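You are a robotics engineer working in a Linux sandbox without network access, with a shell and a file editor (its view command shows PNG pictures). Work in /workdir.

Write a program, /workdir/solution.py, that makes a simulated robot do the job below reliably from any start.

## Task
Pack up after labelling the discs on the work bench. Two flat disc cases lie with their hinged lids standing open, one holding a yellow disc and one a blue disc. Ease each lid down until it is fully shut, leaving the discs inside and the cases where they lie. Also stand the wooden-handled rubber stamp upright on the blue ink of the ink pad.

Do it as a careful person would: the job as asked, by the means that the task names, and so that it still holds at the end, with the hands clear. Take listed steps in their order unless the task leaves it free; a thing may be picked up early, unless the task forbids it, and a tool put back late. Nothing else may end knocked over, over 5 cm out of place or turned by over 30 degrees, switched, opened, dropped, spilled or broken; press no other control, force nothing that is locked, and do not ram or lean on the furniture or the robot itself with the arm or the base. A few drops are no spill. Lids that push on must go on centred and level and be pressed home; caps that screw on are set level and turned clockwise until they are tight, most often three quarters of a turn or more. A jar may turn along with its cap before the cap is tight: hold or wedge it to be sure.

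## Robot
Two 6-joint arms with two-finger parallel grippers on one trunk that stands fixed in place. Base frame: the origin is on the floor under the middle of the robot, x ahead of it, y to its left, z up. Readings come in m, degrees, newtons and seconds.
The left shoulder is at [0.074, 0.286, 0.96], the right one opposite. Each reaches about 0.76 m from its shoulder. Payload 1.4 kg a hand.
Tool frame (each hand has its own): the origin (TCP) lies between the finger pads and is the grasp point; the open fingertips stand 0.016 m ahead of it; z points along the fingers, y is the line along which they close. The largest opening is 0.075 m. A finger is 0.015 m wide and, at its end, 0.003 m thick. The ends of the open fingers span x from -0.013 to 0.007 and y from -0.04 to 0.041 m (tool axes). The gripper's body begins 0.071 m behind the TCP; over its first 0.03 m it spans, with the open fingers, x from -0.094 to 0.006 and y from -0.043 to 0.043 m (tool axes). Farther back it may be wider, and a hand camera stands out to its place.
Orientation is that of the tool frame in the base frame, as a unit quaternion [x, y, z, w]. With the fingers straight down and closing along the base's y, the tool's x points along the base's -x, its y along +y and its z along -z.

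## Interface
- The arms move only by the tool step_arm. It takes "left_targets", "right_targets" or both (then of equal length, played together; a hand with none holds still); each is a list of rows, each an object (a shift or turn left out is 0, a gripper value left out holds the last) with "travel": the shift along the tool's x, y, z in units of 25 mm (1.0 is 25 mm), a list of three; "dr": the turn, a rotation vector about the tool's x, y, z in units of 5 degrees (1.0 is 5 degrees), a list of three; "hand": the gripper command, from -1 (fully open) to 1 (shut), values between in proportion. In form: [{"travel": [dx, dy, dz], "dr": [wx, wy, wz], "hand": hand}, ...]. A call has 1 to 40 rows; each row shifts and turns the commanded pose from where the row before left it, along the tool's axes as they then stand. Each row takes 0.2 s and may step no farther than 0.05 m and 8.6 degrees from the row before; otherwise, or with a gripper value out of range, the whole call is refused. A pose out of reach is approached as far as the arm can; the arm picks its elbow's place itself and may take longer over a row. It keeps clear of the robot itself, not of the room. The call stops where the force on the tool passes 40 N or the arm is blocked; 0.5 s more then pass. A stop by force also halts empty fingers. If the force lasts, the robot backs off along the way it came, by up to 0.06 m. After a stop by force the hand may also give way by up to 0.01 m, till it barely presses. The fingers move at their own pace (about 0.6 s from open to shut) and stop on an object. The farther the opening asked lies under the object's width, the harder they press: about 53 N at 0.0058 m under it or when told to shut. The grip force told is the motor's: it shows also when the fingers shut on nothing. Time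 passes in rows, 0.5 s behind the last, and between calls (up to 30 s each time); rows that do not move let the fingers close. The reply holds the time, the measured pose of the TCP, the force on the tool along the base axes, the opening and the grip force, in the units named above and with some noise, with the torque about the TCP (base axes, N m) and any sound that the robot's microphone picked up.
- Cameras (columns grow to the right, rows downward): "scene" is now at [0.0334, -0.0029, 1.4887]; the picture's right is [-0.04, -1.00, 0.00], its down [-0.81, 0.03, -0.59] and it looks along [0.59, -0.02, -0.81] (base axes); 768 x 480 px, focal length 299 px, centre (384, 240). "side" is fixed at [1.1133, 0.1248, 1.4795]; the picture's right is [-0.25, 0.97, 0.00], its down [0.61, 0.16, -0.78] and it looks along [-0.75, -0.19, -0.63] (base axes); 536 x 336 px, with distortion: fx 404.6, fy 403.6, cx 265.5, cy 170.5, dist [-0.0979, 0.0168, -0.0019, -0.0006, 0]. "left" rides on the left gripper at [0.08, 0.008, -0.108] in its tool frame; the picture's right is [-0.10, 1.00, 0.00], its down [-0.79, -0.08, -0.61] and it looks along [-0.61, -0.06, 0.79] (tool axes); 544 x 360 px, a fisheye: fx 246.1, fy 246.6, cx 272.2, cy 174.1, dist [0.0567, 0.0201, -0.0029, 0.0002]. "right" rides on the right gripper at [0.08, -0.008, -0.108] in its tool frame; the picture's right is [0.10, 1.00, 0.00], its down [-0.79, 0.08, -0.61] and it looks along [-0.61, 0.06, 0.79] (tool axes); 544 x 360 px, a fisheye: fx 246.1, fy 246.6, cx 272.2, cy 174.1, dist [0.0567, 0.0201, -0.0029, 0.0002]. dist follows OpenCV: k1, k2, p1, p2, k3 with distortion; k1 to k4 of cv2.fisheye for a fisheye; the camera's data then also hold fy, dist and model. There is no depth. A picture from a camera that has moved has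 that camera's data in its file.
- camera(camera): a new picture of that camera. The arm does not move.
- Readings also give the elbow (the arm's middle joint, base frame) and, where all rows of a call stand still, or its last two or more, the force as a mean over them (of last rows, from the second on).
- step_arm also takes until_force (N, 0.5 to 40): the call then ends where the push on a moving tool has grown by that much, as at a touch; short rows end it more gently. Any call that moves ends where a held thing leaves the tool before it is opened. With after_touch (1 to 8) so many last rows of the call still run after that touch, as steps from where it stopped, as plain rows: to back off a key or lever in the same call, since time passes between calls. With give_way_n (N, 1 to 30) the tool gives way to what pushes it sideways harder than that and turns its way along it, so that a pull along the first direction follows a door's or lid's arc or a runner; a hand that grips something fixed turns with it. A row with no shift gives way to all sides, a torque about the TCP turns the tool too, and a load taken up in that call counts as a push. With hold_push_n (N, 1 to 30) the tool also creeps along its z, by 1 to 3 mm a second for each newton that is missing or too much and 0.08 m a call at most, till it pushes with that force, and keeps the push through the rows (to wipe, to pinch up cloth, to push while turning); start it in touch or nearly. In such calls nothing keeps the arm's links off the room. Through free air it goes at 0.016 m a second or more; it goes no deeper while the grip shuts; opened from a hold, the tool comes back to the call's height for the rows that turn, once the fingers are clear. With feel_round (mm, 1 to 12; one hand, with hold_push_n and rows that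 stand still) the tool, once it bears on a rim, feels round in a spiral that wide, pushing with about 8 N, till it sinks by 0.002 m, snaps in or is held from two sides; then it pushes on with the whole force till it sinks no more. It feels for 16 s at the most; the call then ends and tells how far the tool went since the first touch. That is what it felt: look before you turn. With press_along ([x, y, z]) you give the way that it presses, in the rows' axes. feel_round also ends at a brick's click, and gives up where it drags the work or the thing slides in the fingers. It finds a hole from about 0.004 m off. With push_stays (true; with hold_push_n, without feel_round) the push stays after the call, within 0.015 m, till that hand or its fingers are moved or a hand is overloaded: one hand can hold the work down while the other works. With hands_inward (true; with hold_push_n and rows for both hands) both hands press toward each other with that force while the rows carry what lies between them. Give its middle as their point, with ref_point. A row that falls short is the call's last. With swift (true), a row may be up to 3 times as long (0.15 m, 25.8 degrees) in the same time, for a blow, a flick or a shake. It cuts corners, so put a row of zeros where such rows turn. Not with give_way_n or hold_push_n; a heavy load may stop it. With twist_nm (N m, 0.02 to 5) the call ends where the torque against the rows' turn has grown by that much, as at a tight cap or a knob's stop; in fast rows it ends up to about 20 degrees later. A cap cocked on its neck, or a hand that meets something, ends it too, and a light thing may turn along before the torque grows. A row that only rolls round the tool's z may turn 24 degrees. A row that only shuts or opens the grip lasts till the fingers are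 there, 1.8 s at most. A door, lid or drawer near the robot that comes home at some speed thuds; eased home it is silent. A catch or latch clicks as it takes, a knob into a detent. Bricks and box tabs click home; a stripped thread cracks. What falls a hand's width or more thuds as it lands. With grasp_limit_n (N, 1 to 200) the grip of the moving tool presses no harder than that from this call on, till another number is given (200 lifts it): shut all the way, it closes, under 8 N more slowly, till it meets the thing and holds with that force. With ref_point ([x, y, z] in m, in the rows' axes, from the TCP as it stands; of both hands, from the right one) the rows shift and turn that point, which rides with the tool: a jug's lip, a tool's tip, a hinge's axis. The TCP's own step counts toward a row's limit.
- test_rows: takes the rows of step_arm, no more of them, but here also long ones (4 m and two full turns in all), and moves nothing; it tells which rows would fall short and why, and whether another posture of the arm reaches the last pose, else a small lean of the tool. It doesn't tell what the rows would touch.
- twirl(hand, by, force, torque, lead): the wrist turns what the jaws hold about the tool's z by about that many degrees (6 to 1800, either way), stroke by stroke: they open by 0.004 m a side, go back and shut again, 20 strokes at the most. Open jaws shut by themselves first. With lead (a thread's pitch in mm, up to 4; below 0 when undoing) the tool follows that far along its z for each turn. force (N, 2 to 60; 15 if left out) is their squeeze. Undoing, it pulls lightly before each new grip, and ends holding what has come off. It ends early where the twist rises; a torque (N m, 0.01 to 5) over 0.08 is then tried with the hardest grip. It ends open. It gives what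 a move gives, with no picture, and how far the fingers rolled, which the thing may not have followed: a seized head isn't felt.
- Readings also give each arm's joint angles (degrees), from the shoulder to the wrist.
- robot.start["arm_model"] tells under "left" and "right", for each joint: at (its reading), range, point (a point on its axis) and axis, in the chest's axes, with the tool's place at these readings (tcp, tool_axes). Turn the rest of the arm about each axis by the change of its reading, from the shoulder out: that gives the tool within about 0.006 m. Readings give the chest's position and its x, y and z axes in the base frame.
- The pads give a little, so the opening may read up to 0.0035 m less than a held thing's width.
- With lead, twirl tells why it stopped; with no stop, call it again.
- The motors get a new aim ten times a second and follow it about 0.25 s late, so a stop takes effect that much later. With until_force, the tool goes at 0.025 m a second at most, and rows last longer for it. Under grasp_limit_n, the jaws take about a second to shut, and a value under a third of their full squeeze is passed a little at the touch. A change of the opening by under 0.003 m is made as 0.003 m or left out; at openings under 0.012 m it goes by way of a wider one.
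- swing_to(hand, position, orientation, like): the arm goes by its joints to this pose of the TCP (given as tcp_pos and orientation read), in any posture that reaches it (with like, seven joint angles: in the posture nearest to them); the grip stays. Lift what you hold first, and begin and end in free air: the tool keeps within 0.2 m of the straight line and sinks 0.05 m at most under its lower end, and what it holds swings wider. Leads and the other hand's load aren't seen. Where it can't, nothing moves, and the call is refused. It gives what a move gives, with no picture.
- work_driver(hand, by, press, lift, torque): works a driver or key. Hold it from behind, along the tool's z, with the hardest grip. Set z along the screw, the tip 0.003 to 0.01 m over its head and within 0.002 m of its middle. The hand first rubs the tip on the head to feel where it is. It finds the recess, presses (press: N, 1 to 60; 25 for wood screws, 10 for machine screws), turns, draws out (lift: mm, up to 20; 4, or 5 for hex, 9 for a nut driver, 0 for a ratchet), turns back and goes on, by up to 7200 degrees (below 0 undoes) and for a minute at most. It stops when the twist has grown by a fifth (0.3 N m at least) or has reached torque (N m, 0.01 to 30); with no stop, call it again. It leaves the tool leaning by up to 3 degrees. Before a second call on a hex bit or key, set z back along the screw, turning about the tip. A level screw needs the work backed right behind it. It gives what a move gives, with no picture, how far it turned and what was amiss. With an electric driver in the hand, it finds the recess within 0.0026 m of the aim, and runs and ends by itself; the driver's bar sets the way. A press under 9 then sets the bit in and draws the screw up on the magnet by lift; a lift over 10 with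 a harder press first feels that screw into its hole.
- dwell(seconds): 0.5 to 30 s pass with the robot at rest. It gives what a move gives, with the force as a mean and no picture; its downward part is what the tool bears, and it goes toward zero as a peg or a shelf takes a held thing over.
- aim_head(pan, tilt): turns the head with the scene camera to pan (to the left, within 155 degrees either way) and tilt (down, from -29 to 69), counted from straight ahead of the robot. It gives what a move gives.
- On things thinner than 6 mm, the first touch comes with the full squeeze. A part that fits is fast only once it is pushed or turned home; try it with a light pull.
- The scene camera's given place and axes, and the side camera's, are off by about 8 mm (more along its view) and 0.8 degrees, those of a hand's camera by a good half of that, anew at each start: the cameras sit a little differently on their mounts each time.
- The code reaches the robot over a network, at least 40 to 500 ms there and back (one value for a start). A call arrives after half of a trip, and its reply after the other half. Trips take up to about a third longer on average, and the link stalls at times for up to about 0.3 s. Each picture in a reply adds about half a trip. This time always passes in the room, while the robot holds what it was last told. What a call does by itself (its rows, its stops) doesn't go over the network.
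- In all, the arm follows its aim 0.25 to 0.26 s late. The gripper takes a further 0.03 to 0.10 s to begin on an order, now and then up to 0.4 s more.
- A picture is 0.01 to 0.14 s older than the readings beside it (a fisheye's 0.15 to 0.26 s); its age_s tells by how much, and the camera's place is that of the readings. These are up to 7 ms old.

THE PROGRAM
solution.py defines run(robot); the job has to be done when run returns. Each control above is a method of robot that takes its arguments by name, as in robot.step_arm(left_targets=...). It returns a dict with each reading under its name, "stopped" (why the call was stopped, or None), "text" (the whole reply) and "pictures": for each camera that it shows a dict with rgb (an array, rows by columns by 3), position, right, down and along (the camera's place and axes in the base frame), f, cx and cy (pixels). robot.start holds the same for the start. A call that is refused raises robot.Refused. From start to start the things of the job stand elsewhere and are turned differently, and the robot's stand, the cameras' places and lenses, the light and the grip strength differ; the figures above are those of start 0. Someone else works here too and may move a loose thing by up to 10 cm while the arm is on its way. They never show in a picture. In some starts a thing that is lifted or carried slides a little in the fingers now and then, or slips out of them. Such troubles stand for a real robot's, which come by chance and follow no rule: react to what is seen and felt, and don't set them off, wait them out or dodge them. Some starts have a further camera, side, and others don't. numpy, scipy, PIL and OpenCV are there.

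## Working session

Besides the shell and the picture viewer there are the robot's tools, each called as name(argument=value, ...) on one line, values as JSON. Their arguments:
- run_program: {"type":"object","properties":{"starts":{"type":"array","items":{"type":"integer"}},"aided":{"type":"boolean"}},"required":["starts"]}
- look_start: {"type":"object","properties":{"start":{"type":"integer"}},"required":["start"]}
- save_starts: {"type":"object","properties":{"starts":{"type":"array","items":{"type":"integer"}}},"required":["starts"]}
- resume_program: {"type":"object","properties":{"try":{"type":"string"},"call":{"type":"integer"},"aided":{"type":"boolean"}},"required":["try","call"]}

Start 0 reads:
time_s: 0.0
left_tcp_pos: [0.2683, 0.0467, 1.0062]
left_orientation: [0.002, 1.0, -0.006, 0.001]
left_force: [0.2, -0.1, -0.3]
left_torque: [0.0, -0.01, -0.01]
left_finger_gap: 0.0751
left_finger_force: 0.1
left_joint angles: [44.9, 18.9, 0.0, 76.4, 84.1, 89.5, 44.7]
left_elbow: [0.135, 0.2251, 1.2101]
right_tcp_pos: [0.2389, -0.4876, 1.0034]
right_orientation: [0.001, 1.0, -0.004, -0.001]
right_force: [0.1, 0.6, -0.6]
right_torque: [0.0, -0.02, 0.03]
right_finger_gap: 0.0751
right_finger_force: 0.0
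right_joint angles: [-39.8, 4.1, 0.0, 95.0, 80.6, 90.5, -39.7]
right_elbow: [0.0901, -0.325, 1.2231]
chest position: [0.0001, 0.0001, 0.96]
chest axes: [[1.0, 0.0, 0.0], [0.0, 1.0, 0.0], [0.0, 0.0, 1.0]]
head pan, tilt: [-2.1, 53.8]
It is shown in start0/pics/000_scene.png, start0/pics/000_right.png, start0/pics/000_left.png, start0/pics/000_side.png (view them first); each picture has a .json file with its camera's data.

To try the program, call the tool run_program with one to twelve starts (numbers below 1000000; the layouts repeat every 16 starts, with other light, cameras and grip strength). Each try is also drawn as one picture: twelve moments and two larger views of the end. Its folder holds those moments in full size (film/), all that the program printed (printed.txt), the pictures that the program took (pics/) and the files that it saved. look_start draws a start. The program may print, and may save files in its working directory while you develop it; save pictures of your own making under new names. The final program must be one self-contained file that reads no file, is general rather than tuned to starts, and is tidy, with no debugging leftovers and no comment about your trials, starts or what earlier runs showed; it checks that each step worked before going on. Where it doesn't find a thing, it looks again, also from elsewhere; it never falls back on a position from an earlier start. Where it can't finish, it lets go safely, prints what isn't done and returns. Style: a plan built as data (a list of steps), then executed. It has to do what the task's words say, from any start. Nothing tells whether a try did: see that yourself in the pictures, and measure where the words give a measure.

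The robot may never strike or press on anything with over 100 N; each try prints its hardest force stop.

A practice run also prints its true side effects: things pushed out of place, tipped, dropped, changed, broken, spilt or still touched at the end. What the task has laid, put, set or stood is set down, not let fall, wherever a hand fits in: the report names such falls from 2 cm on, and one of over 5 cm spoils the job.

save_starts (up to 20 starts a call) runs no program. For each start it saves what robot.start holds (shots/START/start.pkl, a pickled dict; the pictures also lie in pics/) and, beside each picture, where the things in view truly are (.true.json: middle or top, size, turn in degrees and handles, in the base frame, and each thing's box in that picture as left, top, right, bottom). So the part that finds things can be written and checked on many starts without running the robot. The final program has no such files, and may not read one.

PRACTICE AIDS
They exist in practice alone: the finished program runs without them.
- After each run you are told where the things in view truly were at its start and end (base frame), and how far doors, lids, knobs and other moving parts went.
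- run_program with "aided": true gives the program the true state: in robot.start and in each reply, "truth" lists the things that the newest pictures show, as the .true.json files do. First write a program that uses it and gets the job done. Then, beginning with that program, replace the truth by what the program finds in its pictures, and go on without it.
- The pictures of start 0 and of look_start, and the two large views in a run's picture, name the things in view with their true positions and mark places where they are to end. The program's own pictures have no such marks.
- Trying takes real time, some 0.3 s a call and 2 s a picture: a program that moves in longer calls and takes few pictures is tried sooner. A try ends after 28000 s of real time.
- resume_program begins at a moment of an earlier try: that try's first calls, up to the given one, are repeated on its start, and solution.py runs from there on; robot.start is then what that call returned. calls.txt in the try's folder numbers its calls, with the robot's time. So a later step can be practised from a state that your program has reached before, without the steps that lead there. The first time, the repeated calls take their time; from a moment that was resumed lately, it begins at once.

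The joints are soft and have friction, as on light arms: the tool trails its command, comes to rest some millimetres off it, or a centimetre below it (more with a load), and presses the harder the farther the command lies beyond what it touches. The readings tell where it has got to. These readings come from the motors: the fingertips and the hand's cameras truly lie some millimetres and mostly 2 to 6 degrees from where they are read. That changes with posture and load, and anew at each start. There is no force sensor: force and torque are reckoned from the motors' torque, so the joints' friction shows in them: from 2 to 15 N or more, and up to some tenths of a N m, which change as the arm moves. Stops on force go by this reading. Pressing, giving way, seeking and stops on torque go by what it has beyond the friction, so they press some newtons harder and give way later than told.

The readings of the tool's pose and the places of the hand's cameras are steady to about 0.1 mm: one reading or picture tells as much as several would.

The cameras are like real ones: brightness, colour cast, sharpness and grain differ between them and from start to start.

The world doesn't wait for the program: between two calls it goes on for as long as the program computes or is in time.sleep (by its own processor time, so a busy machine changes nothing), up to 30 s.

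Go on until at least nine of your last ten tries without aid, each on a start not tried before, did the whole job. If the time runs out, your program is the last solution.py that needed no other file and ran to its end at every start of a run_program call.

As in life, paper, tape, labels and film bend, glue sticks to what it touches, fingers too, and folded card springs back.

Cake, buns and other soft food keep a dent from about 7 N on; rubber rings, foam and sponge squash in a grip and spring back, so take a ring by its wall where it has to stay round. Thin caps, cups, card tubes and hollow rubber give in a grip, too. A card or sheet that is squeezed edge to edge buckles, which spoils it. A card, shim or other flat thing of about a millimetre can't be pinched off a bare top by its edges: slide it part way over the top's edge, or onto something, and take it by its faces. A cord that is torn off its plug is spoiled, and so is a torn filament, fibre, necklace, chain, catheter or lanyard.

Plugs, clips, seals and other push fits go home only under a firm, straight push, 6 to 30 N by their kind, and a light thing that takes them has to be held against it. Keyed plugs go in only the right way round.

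```bash
cd /workdir; ls -laR . | head -60; for f in start0/pics/*.json; do echo $f; cat $f; echo; done; nproc; python3 -c "import numpy, scipy, cv2, PIL; print(numpy.__version__, scipy.__version__, cv2.__version__, PIL.__version__)"; python3 --version
```

```text
.:
total 16
drwxr-xr-x  4 agent agent 4096 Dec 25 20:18 .
drwxr-xr-x 22 root  root  4096 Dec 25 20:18 ..
drwxr-xr-x  2 agent agent 4096 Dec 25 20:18 pics
drwxr-xr-x  3 agent agent 4096 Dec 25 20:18 start0

./pics:
total 8
drwxr-xr-x 2 agent agent 4096 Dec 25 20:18 .
drwxr-xr-x 4 agent agent 4096 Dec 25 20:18 ..

./start0:
total 12
drwxr-xr-x 3 agent agent 4096 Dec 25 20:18 .
drwxr-xr-x 4 agent agent 4096 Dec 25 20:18 ..
drwxr-xr-x 2 agent agent 4096 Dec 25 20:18 pics

./start0/pics:
total 1400
drwxr-xr-x 2 agent agent   4096 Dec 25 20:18 .
drwxr-xr-x 3 agent agent   4096 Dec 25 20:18 ..
-rw-r--r-- 1 agent agent    276 Jan  1  1970 000_left.json
-rw-r--r-- 1 agent agent 276225 Jan  1  1970 000_left.png
-rw-r--r-- 1 agent agent    275 Jan  1  1970 000_right.json
-rw-r--r-- 1 agent agent 245098 Jan  1  1970 000_right.png
-rw-r--r-- 1 agent agent    200 Jan  1  1970 000_scene.json
-rw-r--r-- 1 agent agent 587609 Jan  1  1970 000_scene.png
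-rw-r--r-- 1 agent agent    277 Jan  1  1970 000_side.json
-rw-r--r-- 1 agent agent 292166 Jan  1  1970 000_side.png
start0/pics/000_left.json
{"position": [0.1887, 0.0554, 1.1142], "right": [0.1016, 0.9948, -0.0123], "down": [0.7855, -0.0727, 0.6147], "along": [0.6106, -0.0722, -0.7887], "f": 246.1, "cx": 272.2, "cy": 174.1, "fy": 246.6, "dist": [0.0567, 0.0201, -0.0029, 0.0002], "model": "fisheye", "age_s": 0.241}
start0/pics/000_right.json
{"position": [0.1589, -0.4942, 1.1108], "right": [-0.0953, 0.9954, -0.0094], "down": [0.788, 0.0812, 0.6103], "along": [0.6083, 0.0507, -0.7921], "f": 246.1, "cx": 272.2, "cy": 174.1, "fy": 246.6, "dist": [0.0567, 0.0201, -0.0029, 0.0002], "model": "fisheye", "age_s": 0.222}
start0/pics/000_scene.json
{"position": [0.0334, -0.0029, 1.4887], "right": [-0.0362, -0.9993, 0.0], "down": [-0.8064, 0.0292, -0.5907], "along": [0.5903, -0.0214, -0.8069], "f": 299.0, "cx": 384.0, "cy": 240.0, "age_s": 0.041}
start0/pics/000_side.json
{"position": [1.1133, 0.1248, 1.4795], "right": [-0.2493, 0.9684, 0.0], "down": [0.611, 0.1573, -0.7758], "along": [-0.7513, -0.1934, -0.6309], "f": 404.6, "cx": 265.5, "cy": 170.5, "fy": 403.6, "dist": [-0.0979, 0.0168, -0.0019, -0.0006, 0], "model": "radial", "age_s": 0.058}
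2
2.3.5 1.16.1 4.12.0 12.3.0
Python 3.13.15
```

View /workdir/start0/pics/000_scene.png

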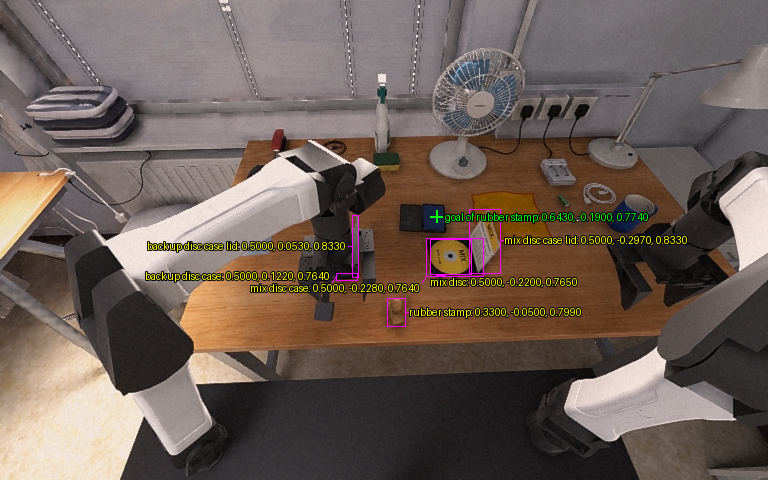

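View /workdir/start0/pics/000_right.png

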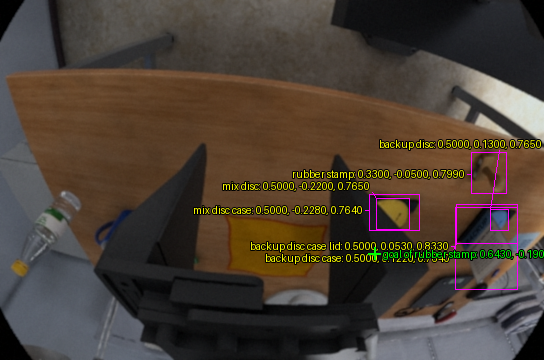

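View /workdir/start0/pics/000_left.png

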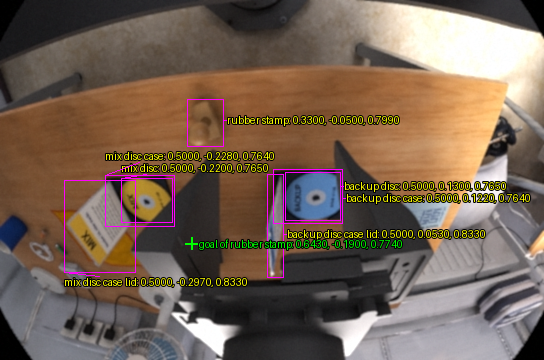

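View /workdir/start0/pics/000_side.png

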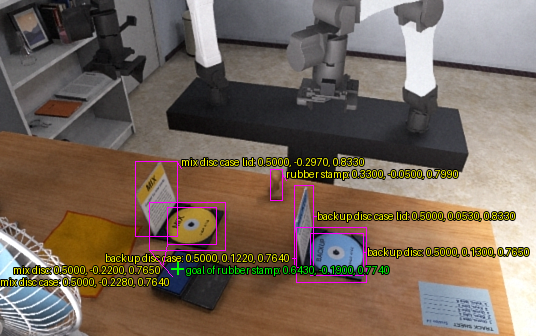

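save_starts(starts=[0,1,2,3,4,5,6,7,8,9,10,11,12,13,14,15])

```text
shots/0: start.pkl, pics/000_scene.true.json, pics/000_right.true.json, pics/000_left.true.json, pics/000_side.true.json
shots/1: start.pkl, pics/000_scene.true.json, pics/000_right.true.json, pics/000_left.true.json, pics/000_side.true.json
shots/2: start.pkl, pics/000_scene.true.json, pics/000_right.true.json, pics/000_left.true.json, pics/000_side.true.json
shots/3: start.pkl, pics/000_scene.true.json, pics/000_right.true.json, pics/000_left.true.json, pics/000_side.true.json
shots/4: start.pkl, pics/000_scene.true.json, pics/000_right.true.json, pics/000_left.true.json, pics/000_side.true.json
shots/5: start.pkl, pics/000_scene.true.json, pics/000_right.true.json, pics/000_left.true.json, pics/000_side.true.json
shots/6: start.pkl, pics/000_scene.true.json, pics/000_right.true.json, pics/000_left.true.json, pics/000_side.true.json
shots/7: start.pkl, pics/000_scene.true.json, pics/000_right.true.json, pics/000_left.true.json, pics/000_side.true.json
shots/8: start.pkl, pics/000_scene.true.json, pics/000_right.true.json, pics/000_left.true.json, pics/000_side.true.json
shots/9: start.pkl, pics/000_scene.true.json, pics/000_right.true.json, pics/000_left.true.json, pics/000_side.true.json
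shots/10: start.pkl, pics/000_scene.true.json, pics/000_right.true.json, pics/000_left.true.json, pics/000_side.true.json
shots/11: start.pkl, pics/000_scene.true.json, pics/000_right.true.json, pics/000_left.true.json, pics/000_side.true.json
shots/12: start.pkl, pics/000_scene.true.json, pics/000_right.true.json, pics/000_left.true.json, pics/000_side.true.json
shots/13: start.pkl, pics/000_scene.true.json, pics/000_right.true.json, pics/000_left.true.json, pics/000_side.true.json
shots/14: start.pkl, pics/000_scene.true.json, pics/000_right.true.json, pics/000_left.true.json, pics/000_side.true.json
shots/15: start.pkl, pics/000_scene.true.json, pics/000_right.true.json, pics/000_left.true.json, pics/000_side.true.json
```

```bash
cd /workdir; ls -R shots/0 shots/1; cat shots/0/pics/000_scene.true.json; echo; cat shots/0/pics/000_left.true.json; python3 -c "
import pickle
s=pickle.load(open('shots/0/start.pkl','rb'))
for k,v in s.items():
    if k!='pictures': print(k,repr(v))
for k,v in s['pictures'].items():
    print(k,{a:(b if a!='rgb' else b.shape) for a,b in v.items()})
"
```

```text
shots/0:
pics
start.pkl

shots/0/pics:
000_left.json
000_left.png
000_left.true.json
000_right.json
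000_right.png
000_right.true.json
000_scene.json
000_scene.png
000_scene.true.json
000_side.json
000_side.png
000_side.true.json

shots/1:
pics
start.pkl

shots/1/pics:
000_left.json
000_left.png
000_left.true.json
000_right.json
000_right.png
000_right.true.json
000_scene.json
000_scene.png
000_scene.true.json
000_side.json
000_side.png
000_side.true.json
{"time_s": 0.0, "things": [{"name": "mix disc case lid", "centre": [0.5, -0.297, 0.833], "handles": [[0.5, -0.308, 0.894]], "moves": "turns", "axis": [1.0, 0.0, 0.0], "pivot": [0.5, -0.286, 0.77], "now": 100.0, "shut_open": [0.0, 170.0], "box": [469, 209, 500, 273]}, {"name": "backup disc case lid", "centre": [0.5, 0.053, 0.833], "handles": [[0.5, 0.042, 0.894]], "moves": "turns", "axis": [1.0, 0.0, 0.0], "pivot": [0.5, 0.064, 0.77], "now": 100.0, "shut_open": [0.0, 170.0], "box": [352, 215, 358, 277]}, {"name": "rubber stamp", "centre": [0.33, -0.05, 0.799], "size": [0.062, 0.032, 0.078], "yaw": 13.0, "tilt": 0, "foot_top_z": [0.76, 0.838], "handles": [[0.33, -0.05, 0.821]], "box": [387, 298, 405, 326]}, {"name": "ink pad", "top": [0.643, -0.19, 0.774], "size": [0.096, 0.058], "yaw": -6.0}, {"name": "backup disc case", "centre": [0.5, 0.122, 0.764], "size": [0.125, 0.142, 0.008], "yaw": -180.0, "tilt": 0, "foot_top_z": [0.76, 0.768], "box": [336, 273, 357, 280]}, {"name": "backup disc", "centre": [0.5, 0.13, 0.765], "size": [0.12, 0.12, 0.001], "yaw": -180.0, "tilt": 0, "foot_top_z": [0.764, 0.765]}, {"name": "mix disc", "centre": [0.5, -0.22, 0.765], "size": [0.12, 0.12, 0.001], "yaw": -180.0, "tilt": 0, "foot_top_z": [0.764, 0.765], "box": [430, 239, 471, 274]}, {"name": "mix disc case", "centre": [0.5, -0.228, 0.764], "size": [0.125, 0.142, 0.008], "yaw": -180.0, "tilt": 0, "foot_top_z": [0.76, 0.768], "box": [426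, 238, 483, 276]}]}
{"time_s": 0.0, "things": [{"name": "mix disc case lid", "centre": [0.5, -0.297, 0.833], "handles": [[0.5, -0.308, 0.894]], "moves": "turns", "axis": [1.0, 0.0, 0.0], "pivot": [0.5, -0.286, 0.77], "now": 100.0, "shut_open": [0.0, 170.0], "box": [64, 180, 135, 272]}, {"name": "backup disc case lid", "centre": [0.5, 0.053, 0.833], "handles": [[0.5, 0.042, 0.894]], "moves": "turns", "axis": [1.0, 0.0, 0.0], "pivot": [0.5, 0.064, 0.77], "now": 100.0, "shut_open": [0.0, 170.0], "box": [267, 174, 283, 277]}, {"name": "rubber stamp", "centre": [0.33, -0.05, 0.799], "size": [0.062, 0.032, 0.078], "yaw": 13.0, "tilt": 0, "foot_top_z": [0.76, 0.838], "handles": [[0.33, -0.05, 0.821]], "box": [187, 99, 223, 146]}, {"name": "ink pad", "top": [0.643, -0.19, 0.774], "size": [0.096, 0.058], "yaw": -6.0}, {"name": "backup disc case", "centre": [0.5, 0.122, 0.764], "size": [0.125, 0.142, 0.008], "yaw": -180.0, "tilt": 0, "foot_top_z": [0.76, 0.768], "box": [273, 169, 342, 223]}, {"name": "backup disc", "centre": [0.5, 0.13, 0.765], "size": [0.12, 0.12, 0.001], "yaw": -180.0, "tilt": 0, "foot_top_z": [0.764, 0.765], "box": [285, 172, 340, 220]}, {"name": "mix disc", "centre": [0.5, -0.22, 0.765], "size": [0.12, 0.12, 0.001], "yaw": -180.0, "tilt": 0, "foot_top_z": [0.764, 0.765], "box": [121, 178, 172, 222]}, {"name": "mix disc case", "centre": [0.5, -0.228, 0.764], "size": [0.125, 0.142, 0.008], "yaw": -180.0, "tilt": 0, "foot_top_z": [0.76, 0.768], "box": [105, 175, 174, 226]}]}stopped None
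text 'time_s: 0.0\nleft_tcp_pos: [0.2683, 0.0467, 1.0062]\nleft_orientation: [0.002, 1.0, -0.006, 0.001]\nleft_force: [0.2, -0.1, -0.3]\nleft_torque: [0.0, -0.01, -0.01]\nleft_finger_gap: 0.0751\nleft_finger_force: 0.1\nleft_joint angles: [44.9, 18.9, 0.0, 76.4, 84.1, 89.5, 44.7]\nleft_elbow: [0.135, 0.2251, 1.2101]\nright_tcp_pos: [0.2389, -0.4876, 1.0034]\nright_orientation: [0.001, 1.0, -0.004, -0.001]\nright_force: [0.1, 0.6, -0.6]\nright_torque: [0.0, -0.02, 0.03]\nright_finger_gap: 0.0751\nright_finger_force: 0.0\nright_joint angles: [-39.8, 4.1, 0.0, 95.0, 80.6, 90.5, -39.7]\nright_elbow: [0.0901, -0.325, 1.2231]\nchest position: [0.0001, 0.0001, 0.96]\nchest axes: [[1.0, 0.0, 0.0], [0.0, 1.0, 0.0], [0.0, 0.0, 1.0]]\nhead pan, tilt: [-2.1, 53.8]'
time_s 0.0
left_tcp_pos [0.2683, 0.0467, 1.0062]
left_orientation [0.002, 1.0, -0.006, 0.001]
left_force [0.2, -0.1, -0.3]
left_torque [0.0, -0.01, -0.01]
left_finger_gap 0.0751
left_finger_force 0.1
left_joint angles [44.9, 18.9, 0.0, 76.4, 84.1, 89.5, 44.7]
left_elbow [0.135, 0.2251, 1.2101]
right_tcp_pos [0.2389, -0.4876, 1.0034]
right_orientation [0.001, 1.0, -0.004, -0.001]
right_force [0.1, 0.6, -0.6]
right_torque [0.0, -0.02, 0.03]
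right_finger_gap 0.0751
right_finger_force 0.0
right_joint angles [-39.8, 4.1, 0.0, 95.0, 80.6, 90.5, -39.7]
right_elbow [0.0901, -0.325, 1.2231]
chest position [0.0001, 0.0001, 0.96]
chest axes [[1.0, 0.0, 0.0], [0.0, 1.0, 0.0], [0.0, 0.0, 1.0]]
head pan, tilt [-2.1, 53.8]
arm_model {'left': {'at': [44.9, 18.94, 0.0, 76.4, 84.12, 89.54, 44.66], 'range': [[-148.0, 173.0], [-88.0, 118.0], [0.0, 0.0], [2.0, 175.0], [-88.0, 88.0], [2.0, 178.0], [-118.0, 118.0]], 'point': [[0.06, 0.3, -0.0409], [0.0741, 0.2859, 0.0], [0.0741, 0.2859, 0.0], [0.1348, 0.2254, 0.2497], [0.3116, 0.0493, 0.2867], [0.3401, 0.0209, 0.2131], [0.3121, 0.0484, 0.1774]], 'axis': [[0.0, 0.0, -1.0], [0.7059, 0.7083, 0.0], [0.0, 0.0, 0.0], [0.7059, 0.7083, 0.0], [0.7059, 0.7083, 0.0], [0.7083, -0.7058, 0.0095], [-0.001, 0.0124, 0.9999]], 'slides': [False, False, False, False, False, False, False], 'tcp': [0.2683, 0.0469, 0.0463], 'tool_axes': [[-1.0, 0.0041, -0.0011], [0.0041, 0.9999, -0.0124], [0.001, -0.0124, -0.9999]]}, 'right': {'at': [-39.82, 4.12, 0.0, 95.02, 80.62, 90.49, -39.68], 'range': [[-148.0, 173.0], [-88.0, 118.0], [0.0, 0.0], [2.0, 175.0], [-88.0, 88.0], [2.0, 178.0], [-118.0, 118.0]], 'point': [[0.06, -0.3, -0.0409], [0.0754, -0.3128, 0.0], [0.0754, -0.3128, 0.0], [0.0899, -0.3249, 0.2633], [0.283, -0.4859, 0.2837], [0.3136, -0.5114, 0.2098], [0.2832, -0.4865, 0.1744]], 'axis': [[0.0, 0.0, 1.0], [0.6404, 0.7681, 0.0], [0.0, 0.0, 0.0], [0.6404, 0.7681, 0.0], [0.6404, 0.7681, 0.0], [-0.7681, 0.6404, -0.0043], [-0.0021, -0.0093, -1.0]], 'slides': [False, False, False, False, False, False, False], 'tcp': [0.2389, -0.4876, 0.0435], 'tool_axes': [[-1.0, 0.0024, 0.0021], [0.0024, 1.0, -0.0093], [-0.0021, -0.0093, -1.0]]}}
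scene {'position': array([ 0.0334, -0.0029,  1.4887]), 'right': array([-0.0362, -0.9993,  0.    ]), 'down': array([-0.8064,  0.0292, -0.5907]), 'along': array([ 0.5903, -0.0214, -0.8069]), 'f': 299.0, 'cx': 384.0, 'cy': 240.0, 'age_s': 0.041, 'rgb': (480, 768, 3)}
right {'position': array([ 0.1589, -0.4942,  1.1108]), 'right': array([-0.0953,  0.9954, -0.0094]), 'down': array([0.788 , 0.0812, 0.6103]), 'along': array([ 0.6083,  0.0507, -0.7921]), 'f': 246.1, 'cx': 272.2, 'cy': 174.1, 'fy': 246.6, 'dist': array([ 0.0567,  0.0201, -0.0029,  0.0002]), 'model': 'fisheye', 'age_s': 0.222, 'rgb': (360, 544, 3)}
left {'position': array([0.1887, 0.0554, 1.1142]), 'right': array([ 0.1016,  0.9948, -0.0123]), 'down': array([ 0.7855, -0.0727,  0.6147]), 'along': array([ 0.6106, -0.0722, -0.7887]), 'f': 246.1, 'cx': 272.2, 'cy': 174.1, 'fy': 246.6, 'dist': array([ 0.0567,  0.0201, -0.0029,  0.0002]), 'model': 'fisheye', 'age_s': 0.241, 'rgb': (360, 544, 3)}
side {'position': array([1.1133, 0.1248, 1.4795]), 'right': array([-0.2493,  0.9684,  0.    ]), 'down': array([ 0.611 ,  0.1573, -0.7758]), 'along': array([-0.7513, -0.1934, -0.6309]), 'f': 404.6, 'cx': 265.5, 'cy': 170.5, 'fy': 403.6, 'dist': array([-0.0979,  0.0168, -0.0019, -0.0006,  0.    ]), 'model': 'radial', 'age_s': 0.058, 'rgb': (336, 536, 3)}
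```

```bash
cd /workdir; cat > summ.py <<'E'
import json,glob,pickle,sys
for s in map(int,sys.argv[1:]):
    T={}
    for f in glob.glob(f'shots/{s}/pics/*.true.json'):
        for t in json.load(open(f))['things']: T[t['name']]=t
    st=pickle.load(open(f'shots/{s}/start.pkl','rb'))
    print('==',s,st['left_tcp_pos'],st['right_tcp_pos'],st['head pan, tilt'],st['chest position'],list(st['pictures']), st['pictures']['scene']['f'], st['pictures']['scene'].get('model'))
    for n in sorted(T):
        t=T[n]
        if 'lid' in n: print('  ',n,t['pivot'],t['axis'],t['now'],t['handles'])
        elif n.endswith('disc'): pass
        else: print('  ',n,t.get('centre',t.get('top')),t['size'],t['yaw'],t.get('foot_top_z'))
E
python3 summ.py $(seq 0 15)
python3 -c "
from PIL import Image
for k in range(4):
    im=Image.new('RGB',(1536,960))
    for i in range(4):
        im.paste(Image.open(f'shots/{k*4+i}/pics/000_scene.png'),((i%2)*768,(i//2)*480))
    im.save(f'pics/m{k}.png')
"
```

```text
== 0 [0.2683, 0.0467, 1.0062] [0.2389, -0.4876, 1.0034] [-2.1, 53.8] [0.0001, 0.0001, 0.96] ['scene', 'right', 'left', 'side'] 299.0 None
   backup disc case [0.5, 0.122, 0.764] [0.125, 0.142, 0.008] -180.0 [0.76, 0.768]
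   backup disc case lid [0.5, 0.064, 0.77] [1.0, 0.0, 0.0] 100.0 [[0.5, 0.042, 0.894]]
   ink pad [0.643, -0.19, 0.774] [0.096, 0.058] -6.0 None
   mix disc case [0.5, -0.228, 0.764] [0.125, 0.142, 0.008] -180.0 [0.76, 0.768]
   mix disc case lid [0.5, -0.286, 0.77] [1.0, 0.0, 0.0] 100.0 [[0.5, -0.308, 0.894]]
   rubber stamp [0.33, -0.05, 0.799] [0.062, 0.032, 0.078] 13.0 [0.76, 0.838]
== 1 [0.2563, 0.0952, 1.0053] [0.2427, -0.4849, 1.0042] [-23.2, 52.2] [-0.0001, -0.0001, 0.96] ['scene', 'right', 'left', 'side'] 350.7 None
   backup disc case [0.5, 0.122, 0.764] [0.125, 0.142, 0.008] -180.0 [0.76, 0.768]
   backup disc case lid [0.5, 0.064, 0.77] [1.0, 0.0, 0.0] 100.0 [[0.5, 0.042, 0.894]]
   ink pad [0.61, -0.1, 0.774] [0.096, 0.058] -6.0 None
   mix disc case [0.5, -0.228, 0.764] [0.125, 0.142, 0.008] -180.0 [0.76, 0.768]
   mix disc case lid [0.5, -0.286, 0.77] [1.0, 0.0, 0.0] 100.0 [[0.5, -0.308, 0.894]]
   rubber stamp [0.501, -0.081, 0.799] [0.062, 0.032, 0.078] -176.0 [0.76, 0.838]
== 2 [0.2657, 0.0601, 1.0059] [0.2484, -0.4798, 1.0067] [-22.1, 55.8] [0.0003, 0.0, 0.96] ['scene', 'right', 'left', 'side'] 288.9 None
   backup disc case [0.55, 0.122, 0.764] [0.125, 0.142, 0.008] -180.0 [0.76, 0.768]
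   backup disc case lid [0.55, 0.064, 0.77] [1.0, 0.0, 0.0] 100.0 [[0.55, 0.042, 0.894]]
   ink pad [0.716, -0.055, 0.774] [0.096, 0.058] -25.0 None
   mix disc case lid [0.55, -0.286, 0.77] [1.0, 0.0, 0.0] 100.0 [[0.55, -0.308, 0.894]]
   rubber stamp [0.342, -0.016, 0.799] [0.062, 0.032, 0.078] -82.0 [0.76, 0.838]
== 3 [0.3082, 0.1271, 1.0059] [0.2677, -0.4589, 1.0033] [7.9, 53.4] [-0.0001, -0.0001, 0.96] ['scene', 'right', 'left', 'side'] 358.2 None
   backup disc case [0.5, 0.172, 0.764] [0.125, 0.142, 0.008] -180.0 [0.76, 0.768]
   backup disc case lid [0.5, 0.114, 0.77] [1.0, 0.0, 0.0] 100.0 [[0.5, 0.092, 0.894]]
   ink pad [0.609, -0.01, 0.768] [0.11, 0.144, 0.016] -89.0 [0.76, 0.776]
   mix disc case [0.5, -0.178, 0.764] [0.125, 0.142, 0.008] -180.0 [0.76, 0.768]
   mix disc case lid [0.5, -0.236, 0.77] [1.0, 0.0, 0.0] 100.0 [[0.5, -0.258, 0.894]]
   rubber stamp [0.323, 0.107, 0.799] [0.062, 0.032, 0.078] -92.0 [0.76, 0.838]
== 4 [0.305, 0.1329, 1.0056] [0.2534, -0.4767, 1.0043] [-8.9, 50.7] [0.0002, 0.0002, 0.9601] ['scene', 'right', 'left', 'side'] 372.8 None
   backup disc case [0.5, 0.122, 0.764] [0.125, 0.142, 0.008] -180.0 [0.76, 0.768]
   backup disc case lid [0.5, 0.064, 0.77] [1.0, 0.0, 0.0] 100.0 [[0.5, 0.042, 0.894]]
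   ink pad [0.69, -0.042, 0.774] [0.096, 0.058] 82.0 None
   mix disc case [0.5, -0.228, 0.764] [0.125, 0.142, 0.008] -180.0 [0.76, 0.768]
   mix disc case lid [0.5, -0.286, 0.77] [1.0, 0.0, 0.0] 100.0 [[0.5, -0.308, 0.894]]
   rubber stamp [0.345, 0.082, 0.799] [0.062, 0.032, 0.078] 171.0 [0.76, 0.838]
   track sheet [0.58, 0.39, 0.76] [0.148, 0.105, 0.0] -86.0 [0.76, 0.76]
== 5 [0.3028, 0.1364, 1.0055] [0.2599, -0.4613, 1.0018] [-4.2, 53.0] [0.0001, -0.0001, 0.9599] ['scene', 'right', 'left', 'side'] 304.7 None
   backup disc case [0.55, 0.172, 0.764] [0.125, 0.142, 0.008] -180.0 [0.76, 0.768]
   backup disc case lid [0.55, 0.114, 0.77] [1.0, 0.0, 0.0] 100.0 [[0.55, 0.092, 0.894]]
   ink pad [0.694, -0.079, 0.774] [0.096, 0.058] -144.0 None
   mix disc case lid [0.55, -0.236, 0.77] [1.0, 0.0, 0.0] 100.0 [[0.55, -0.258, 0.894]]
   rubber stamp [0.404, 0.052, 0.799] [0.062, 0.032, 0.078] 41.0 [0.76, 0.838]
== 6 [0.2623, 0.0791, 1.0051] [0.2439, -0.4836, 1.0067] [-6.0, 54.6] [0.0001, 0.0002, 0.9598] ['scene', 'right', 'left', 'side'] 379.7 None
   backup disc case [0.55, 0.122, 0.764] [0.125, 0.142, 0.008] -180.0 [0.76, 0.768]
   backup disc case lid [0.55, 0.064, 0.77] [1.0, 0.0, 0.0] 100.0 [[0.55, 0.042, 0.894]]
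   ink pad [0.729, -0.066, 0.774] [0.096, 0.058] 19.0 None
   mix disc case lid [0.55, -0.286, 0.77] [1.0, 0.0, 0.0] 100.0 [[0.55, -0.308, 0.894]]
   rubber stamp [0.394, -0.119, 0.799] [0.062, 0.032, 0.078] 149.0 [0.76, 0.838]
== 7 [0.301, 0.1417, 1.0055] [0.2628, -0.46, 1.002] [-5.1, 63.5] [0.0001, -0.0001, 0.9598] ['scene', 'right', 'left', 'side'] 332.5 None
   backup disc case [0.5, 0.172, 0.764] [0.125, 0.142, 0.008] -180.0 [0.76, 0.768]
   backup disc case lid [0.5, 0.114, 0.77] [1.0, 0.0, 0.0] 100.0 [[0.5, 0.092, 0.894]]
   ink pad [0.652, 0.031, 0.774] [0.096, 0.058] -93.0 None
   mix disc case [0.5, -0.178, 0.764] [0.125, 0.142, 0.008] -180.0 [0.76, 0.768]
   mix disc case lid [0.5, -0.236, 0.77] [1.0, 0.0, 0.0] 100.0 [[0.5, -0.258, 0.894]]
   rubber stamp [0.465, -0.004, 0.799] [0.062, 0.032, 0.078] -107.0 [0.76, 0.838]
== 8 [0.2579, 0.0908, 1.0053] [0.2438, -0.4856, 1.0028] [-10.1, 63.6] [-0.0001, -0.0, 0.9601] ['scene', 'right', 'left', 'side'] 386.2 None
   backup disc case [0.5, 0.122, 0.764] [0.125, 0.142, 0.008] -180.0 [0.76, 0.768]
   backup disc case lid [0.5, 0.064, 0.77] [1.0, 0.0, 0.0] 100.0 [[0.5, 0.042, 0.894]]
   ink pad [0.557, -0.051, 0.768] [0.11, 0.144, 0.016] -82.0 [0.76, 0.776]
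   mix disc case [0.5, -0.228, 0.764] [0.125, 0.142, 0.008] -180.0 [0.76, 0.768]
   mix disc case lid [0.5, -0.286, 0.77] [1.0, 0.0, 0.0] 100.0 [[0.5, -0.308, 0.894]]
   rubber stamp [0.399, -0.096, 0.799] [0.062, 0.032, 0.078] 81.0 [0.76, 0.838]
== 9 [0.2636, 0.0673, 1.0066] [0.2482, -0.479, 1.0032] [-21.1, 51.6] [0.0, -0.0, 0.9599] ['scene', 'right', 'left', 'side'] 347.4 None
   backup disc case [0.5, 0.122, 0.764] [0.125, 0.142, 0.008] -180.0 [0.76, 0.768]
   backup disc case lid [0.5, 0.064, 0.77] [1.0, 0.0, 0.0] 100.0 [[0.5, 0.042, 0.894]]
   ink pad [0.683, -0.052, 0.774] [0.096, 0.058] 73.0 None
   mix disc case [0.5, -0.228, 0.764] [0.125, 0.142, 0.008] -180.0 [0.76, 0.768]
   mix disc case lid [0.5, -0.286, 0.77] [1.0, 0.0, 0.0] 100.0 [[0.5, -0.308, 0.894]]
   rubber stamp [0.394, 0.007, 0.799] [0.062, 0.032, 0.078] 120.0 [0.76, 0.838]
== 10 [0.2629, 0.0754, 1.0057] [0.252, -0.4759, 1.0059] [-8.3, 65.2] [0.0002, 0.0001, 0.96] ['scene', 'right', 'left', 'side'] 390.1 None
   backup disc case [0.5, 0.122, 0.764] [0.125, 0.142, 0.008] -180.0 [0.76, 0.768]
   backup disc case lid [0.5, 0.064, 0.77] [1.0, 0.0, 0.0] 100.0 [[0.5, 0.042, 0.894]]
   ink pad [0.565, -0.053, 0.768] [0.11, 0.144, 0.016] -141.0 [0.76, 0.776]
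   mix disc case [0.5, -0.228, 0.764] [0.125, 0.142, 0.008] -180.0 [0.76, 0.768]
   mix disc case lid [0.5, -0.286, 0.77] [1.0, 0.0, 0.0] 100.0 [[0.5, -0.308, 0.894]]
   rubber stamp [0.342, 0.072, 0.799] [0.062, 0.032, 0.078] 8.0 [0.76, 0.838]
== 11 [0.3027, 0.1374, 1.0062] [0.2568, -0.4651, 1.0033] [-18.7, 53.9] [0.0, -0.0001, 0.9601] ['scene', 'right', 'left', 'side'] 362.1 None
   backup disc case [0.5, 0.172, 0.764] [0.125, 0.142, 0.008] -180.0 [0.76, 0.768]
   backup disc case lid [0.5, 0.114, 0.77] [1.0, 0.0, 0.0] 100.0 [[0.5, 0.092, 0.894]]
   ink pad [0.66, -0.081, 0.774] [0.096, 0.058] -48.0 None
   mix disc case [0.5, -0.178, 0.764] [0.125, 0.142, 0.008] -180.0 [0.76, 0.768]
   mix disc case lid [0.5, -0.236, 0.77] [1.0, 0.0, 0.0] 100.0 [[0.5, -0.258, 0.894]]
   rubber stamp [0.284, -0.008, 0.799] [0.062, 0.032, 0.078] -99.0 [0.76, 0.838]
== 12 [0.3019, 0.1425, 1.0054] [0.2667, -0.4602, 1.0037] [10.3, 53.9] [0.0001, -0.0001, 0.9602] ['scene', 'right', 'left', 'side'] 322.3 None
   backup disc case [0.5, 0.172, 0.764] [0.125, 0.142, 0.008] -180.0 [0.76, 0.768]
   backup disc case lid [0.5, 0.114, 0.77] [1.0, 0.0, 0.0] 100.0 [[0.5, 0.092, 0.894]]
   ink pad [0.687, 0.027, 0.774] [0.096, 0.058] 31.0 None
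   mix disc case [0.5, -0.178, 0.764] [0.125, 0.142, 0.008] -180.0 [0.76, 0.768]
   mix disc case lid [0.5, -0.236, 0.77] [1.0, 0.0, 0.0] 100.0 [[0.5, -0.258, 0.894]]
   rubber stamp [0.417, 0.052, 0.799] [0.062, 0.032, 0.078] 86.0 [0.76, 0.838]
== 13 [0.2614, 0.0804, 1.0056] [0.2482, -0.4811, 1.0038] [-15.7, 51.1] [-0.0, -0.0001, 0.96] ['scene', 'right', 'left', 'side'] 302.8 None
   backup disc case [0.55, 0.122, 0.764] [0.125, 0.142, 0.008] -180.0 [0.76, 0.768]
   backup disc case lid [0.55, 0.064, 0.77] [1.0, 0.0, 0.0] 100.0 [[0.55, 0.042, 0.894]]
   ink pad [0.602, -0.035, 0.768] [0.11, 0.144, 0.016] 106.0 [0.76, 0.776]
   mix disc case lid [0.55, -0.286, 0.77] [1.0, 0.0, 0.0] 100.0 [[0.55, -0.308, 0.894]]
   rubber stamp [0.363, -0.058, 0.799] [0.062, 0.032, 0.078] -168.0 [0.76, 0.838]
== 14 [0.2619, 0.0797, 1.0048] [0.2467, -0.4824, 1.0034] [-9.8, 50.3] [0.0, 0.0, 0.9599] ['scene', 'right', 'left', 'side'] 325.9 None
   backup disc case [0.5, 0.122, 0.764] [0.125, 0.142, 0.008] -180.0 [0.76, 0.768]
   backup disc case lid [0.5, 0.064, 0.77] [1.0, 0.0, 0.0] 100.0 [[0.5, 0.042, 0.894]]
   ink pad [0.607, -0.069, 0.768] [0.11, 0.144, 0.016] -87.0 [0.76, 0.776]
   mix disc case [0.5, -0.228, 0.764] [0.125, 0.142, 0.008] -180.0 [0.76, 0.768]
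   mix disc case lid [0.5, -0.286, 0.77] [1.0, 0.0, 0.0] 100.0 [[0.5, -0.308, 0.894]]
   rubber stamp [0.433, -0.017, 0.799] [0.062, 0.032, 0.078] -70.0 [0.76, 0.838]
== 15 [0.2555, 0.0915, 1.0057] [0.243, -0.4786, 1.0043] [-9.3, 65.9] [-0.0001, -0.0, 0.9601] ['scene', 'right', 'left', 'side'] 318.6 None
   backup disc case [0.5, 0.122, 0.764] [0.125, 0.142, 0.008] -180.0 [0.76, 0.768]
   backup disc case lid [0.5, 0.064, 0.77] [1.0, 0.0, 0.0] 100.0 [[0.5, 0.042, 0.894]]
   ink pad [0.627, -0.028, 0.774] [0.096, 0.058] -129.0 None
   mix disc case [0.5, -0.228, 0.764] [0.125, 0.142, 0.008] -180.0 [0.76, 0.768]
   mix disc case lid [0.5, -0.286, 0.77] [1.0, 0.0, 0.0] 100.0 [[0.5, -0.308, 0.894]]
   rubber stamp [0.347, -0.053, 0.799] [0.062, 0.032, 0.078] 147.0 [0.76, 0.838]
```

View /workdir/pics/m0.png

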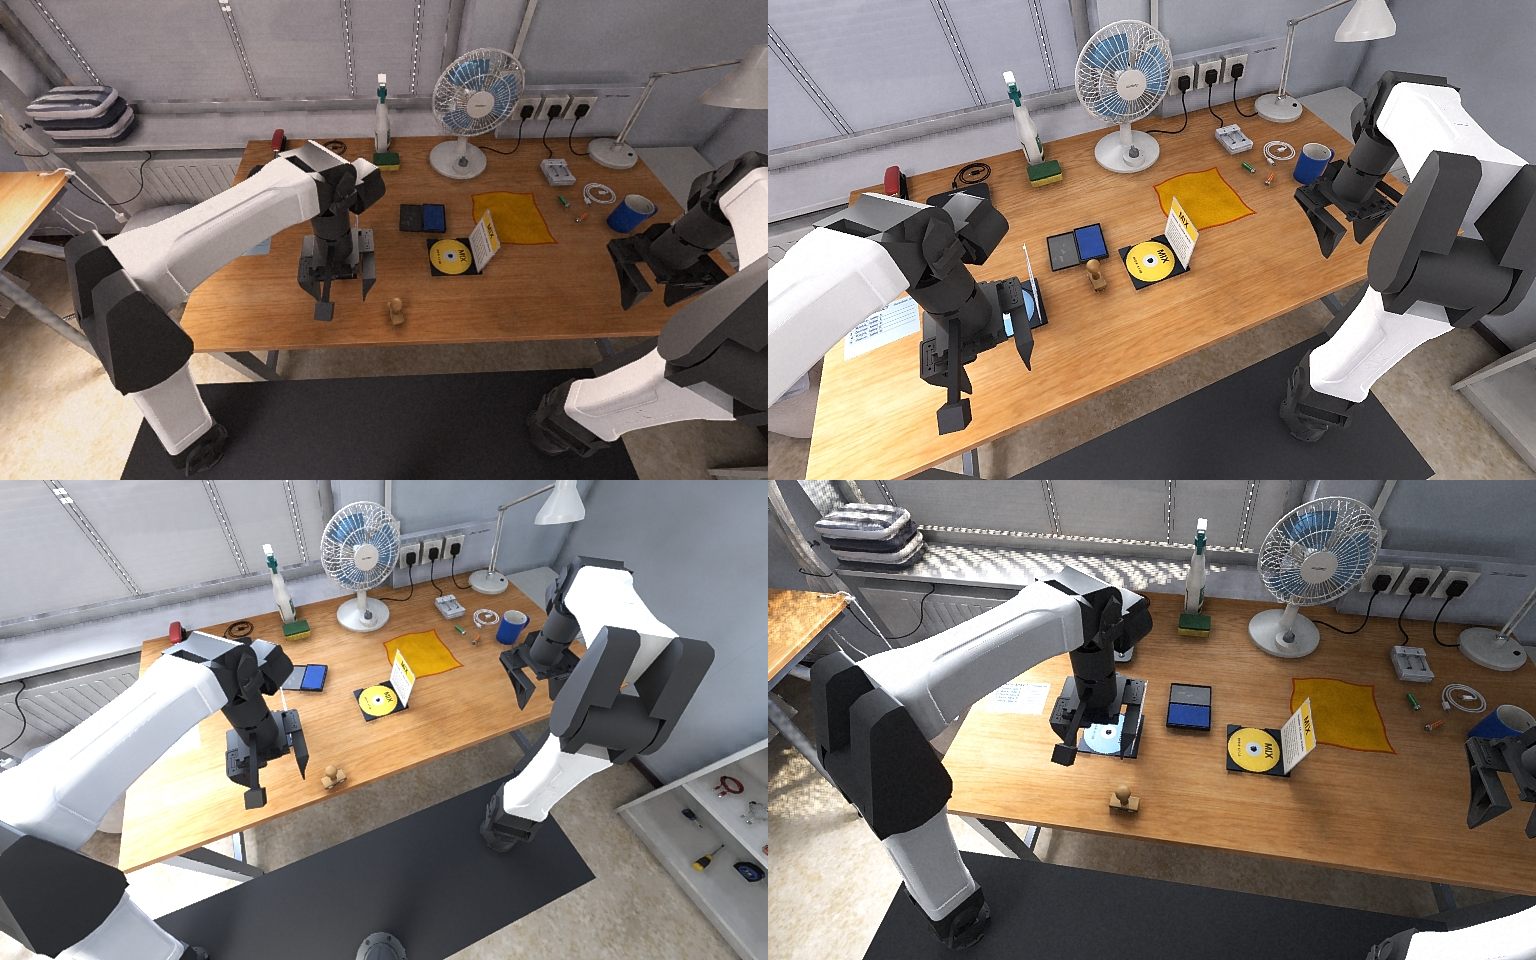

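```bash
cd /workdir; cat > crops.py <<'E'
import json,glob,pickle,sys,numpy as np
from PIL import Image
def proj(c,p):
    d=np.array(p)-c['position']; x,y,z=d@c['right'],d@c['down'],d@c['along']
    return c['cx']+c['f']*x/z,c['cy']+c['f']*y/z
im=Image.new('RGB',(1600,1200))
for s in range(16):
    st=pickle.load(open(f'shots/{s}/start.pkl','rb')); c=st['pictures']['scene']
    u,v=proj(c,[0.52,-0.08,0.76])
    k=c['f']/330
    cr=Image.fromarray(c['rgb']).crop((int(u-120*k),int(v-90*k),int(u+120*k),int(v+90*k))).resize((400,300),Image.LANCZOS)
    im.paste(cr,((s%4)*400,(s//4)*300))
im.save('pics/crops.png')
E
python3 crops.py
```

```text
(no output)
```

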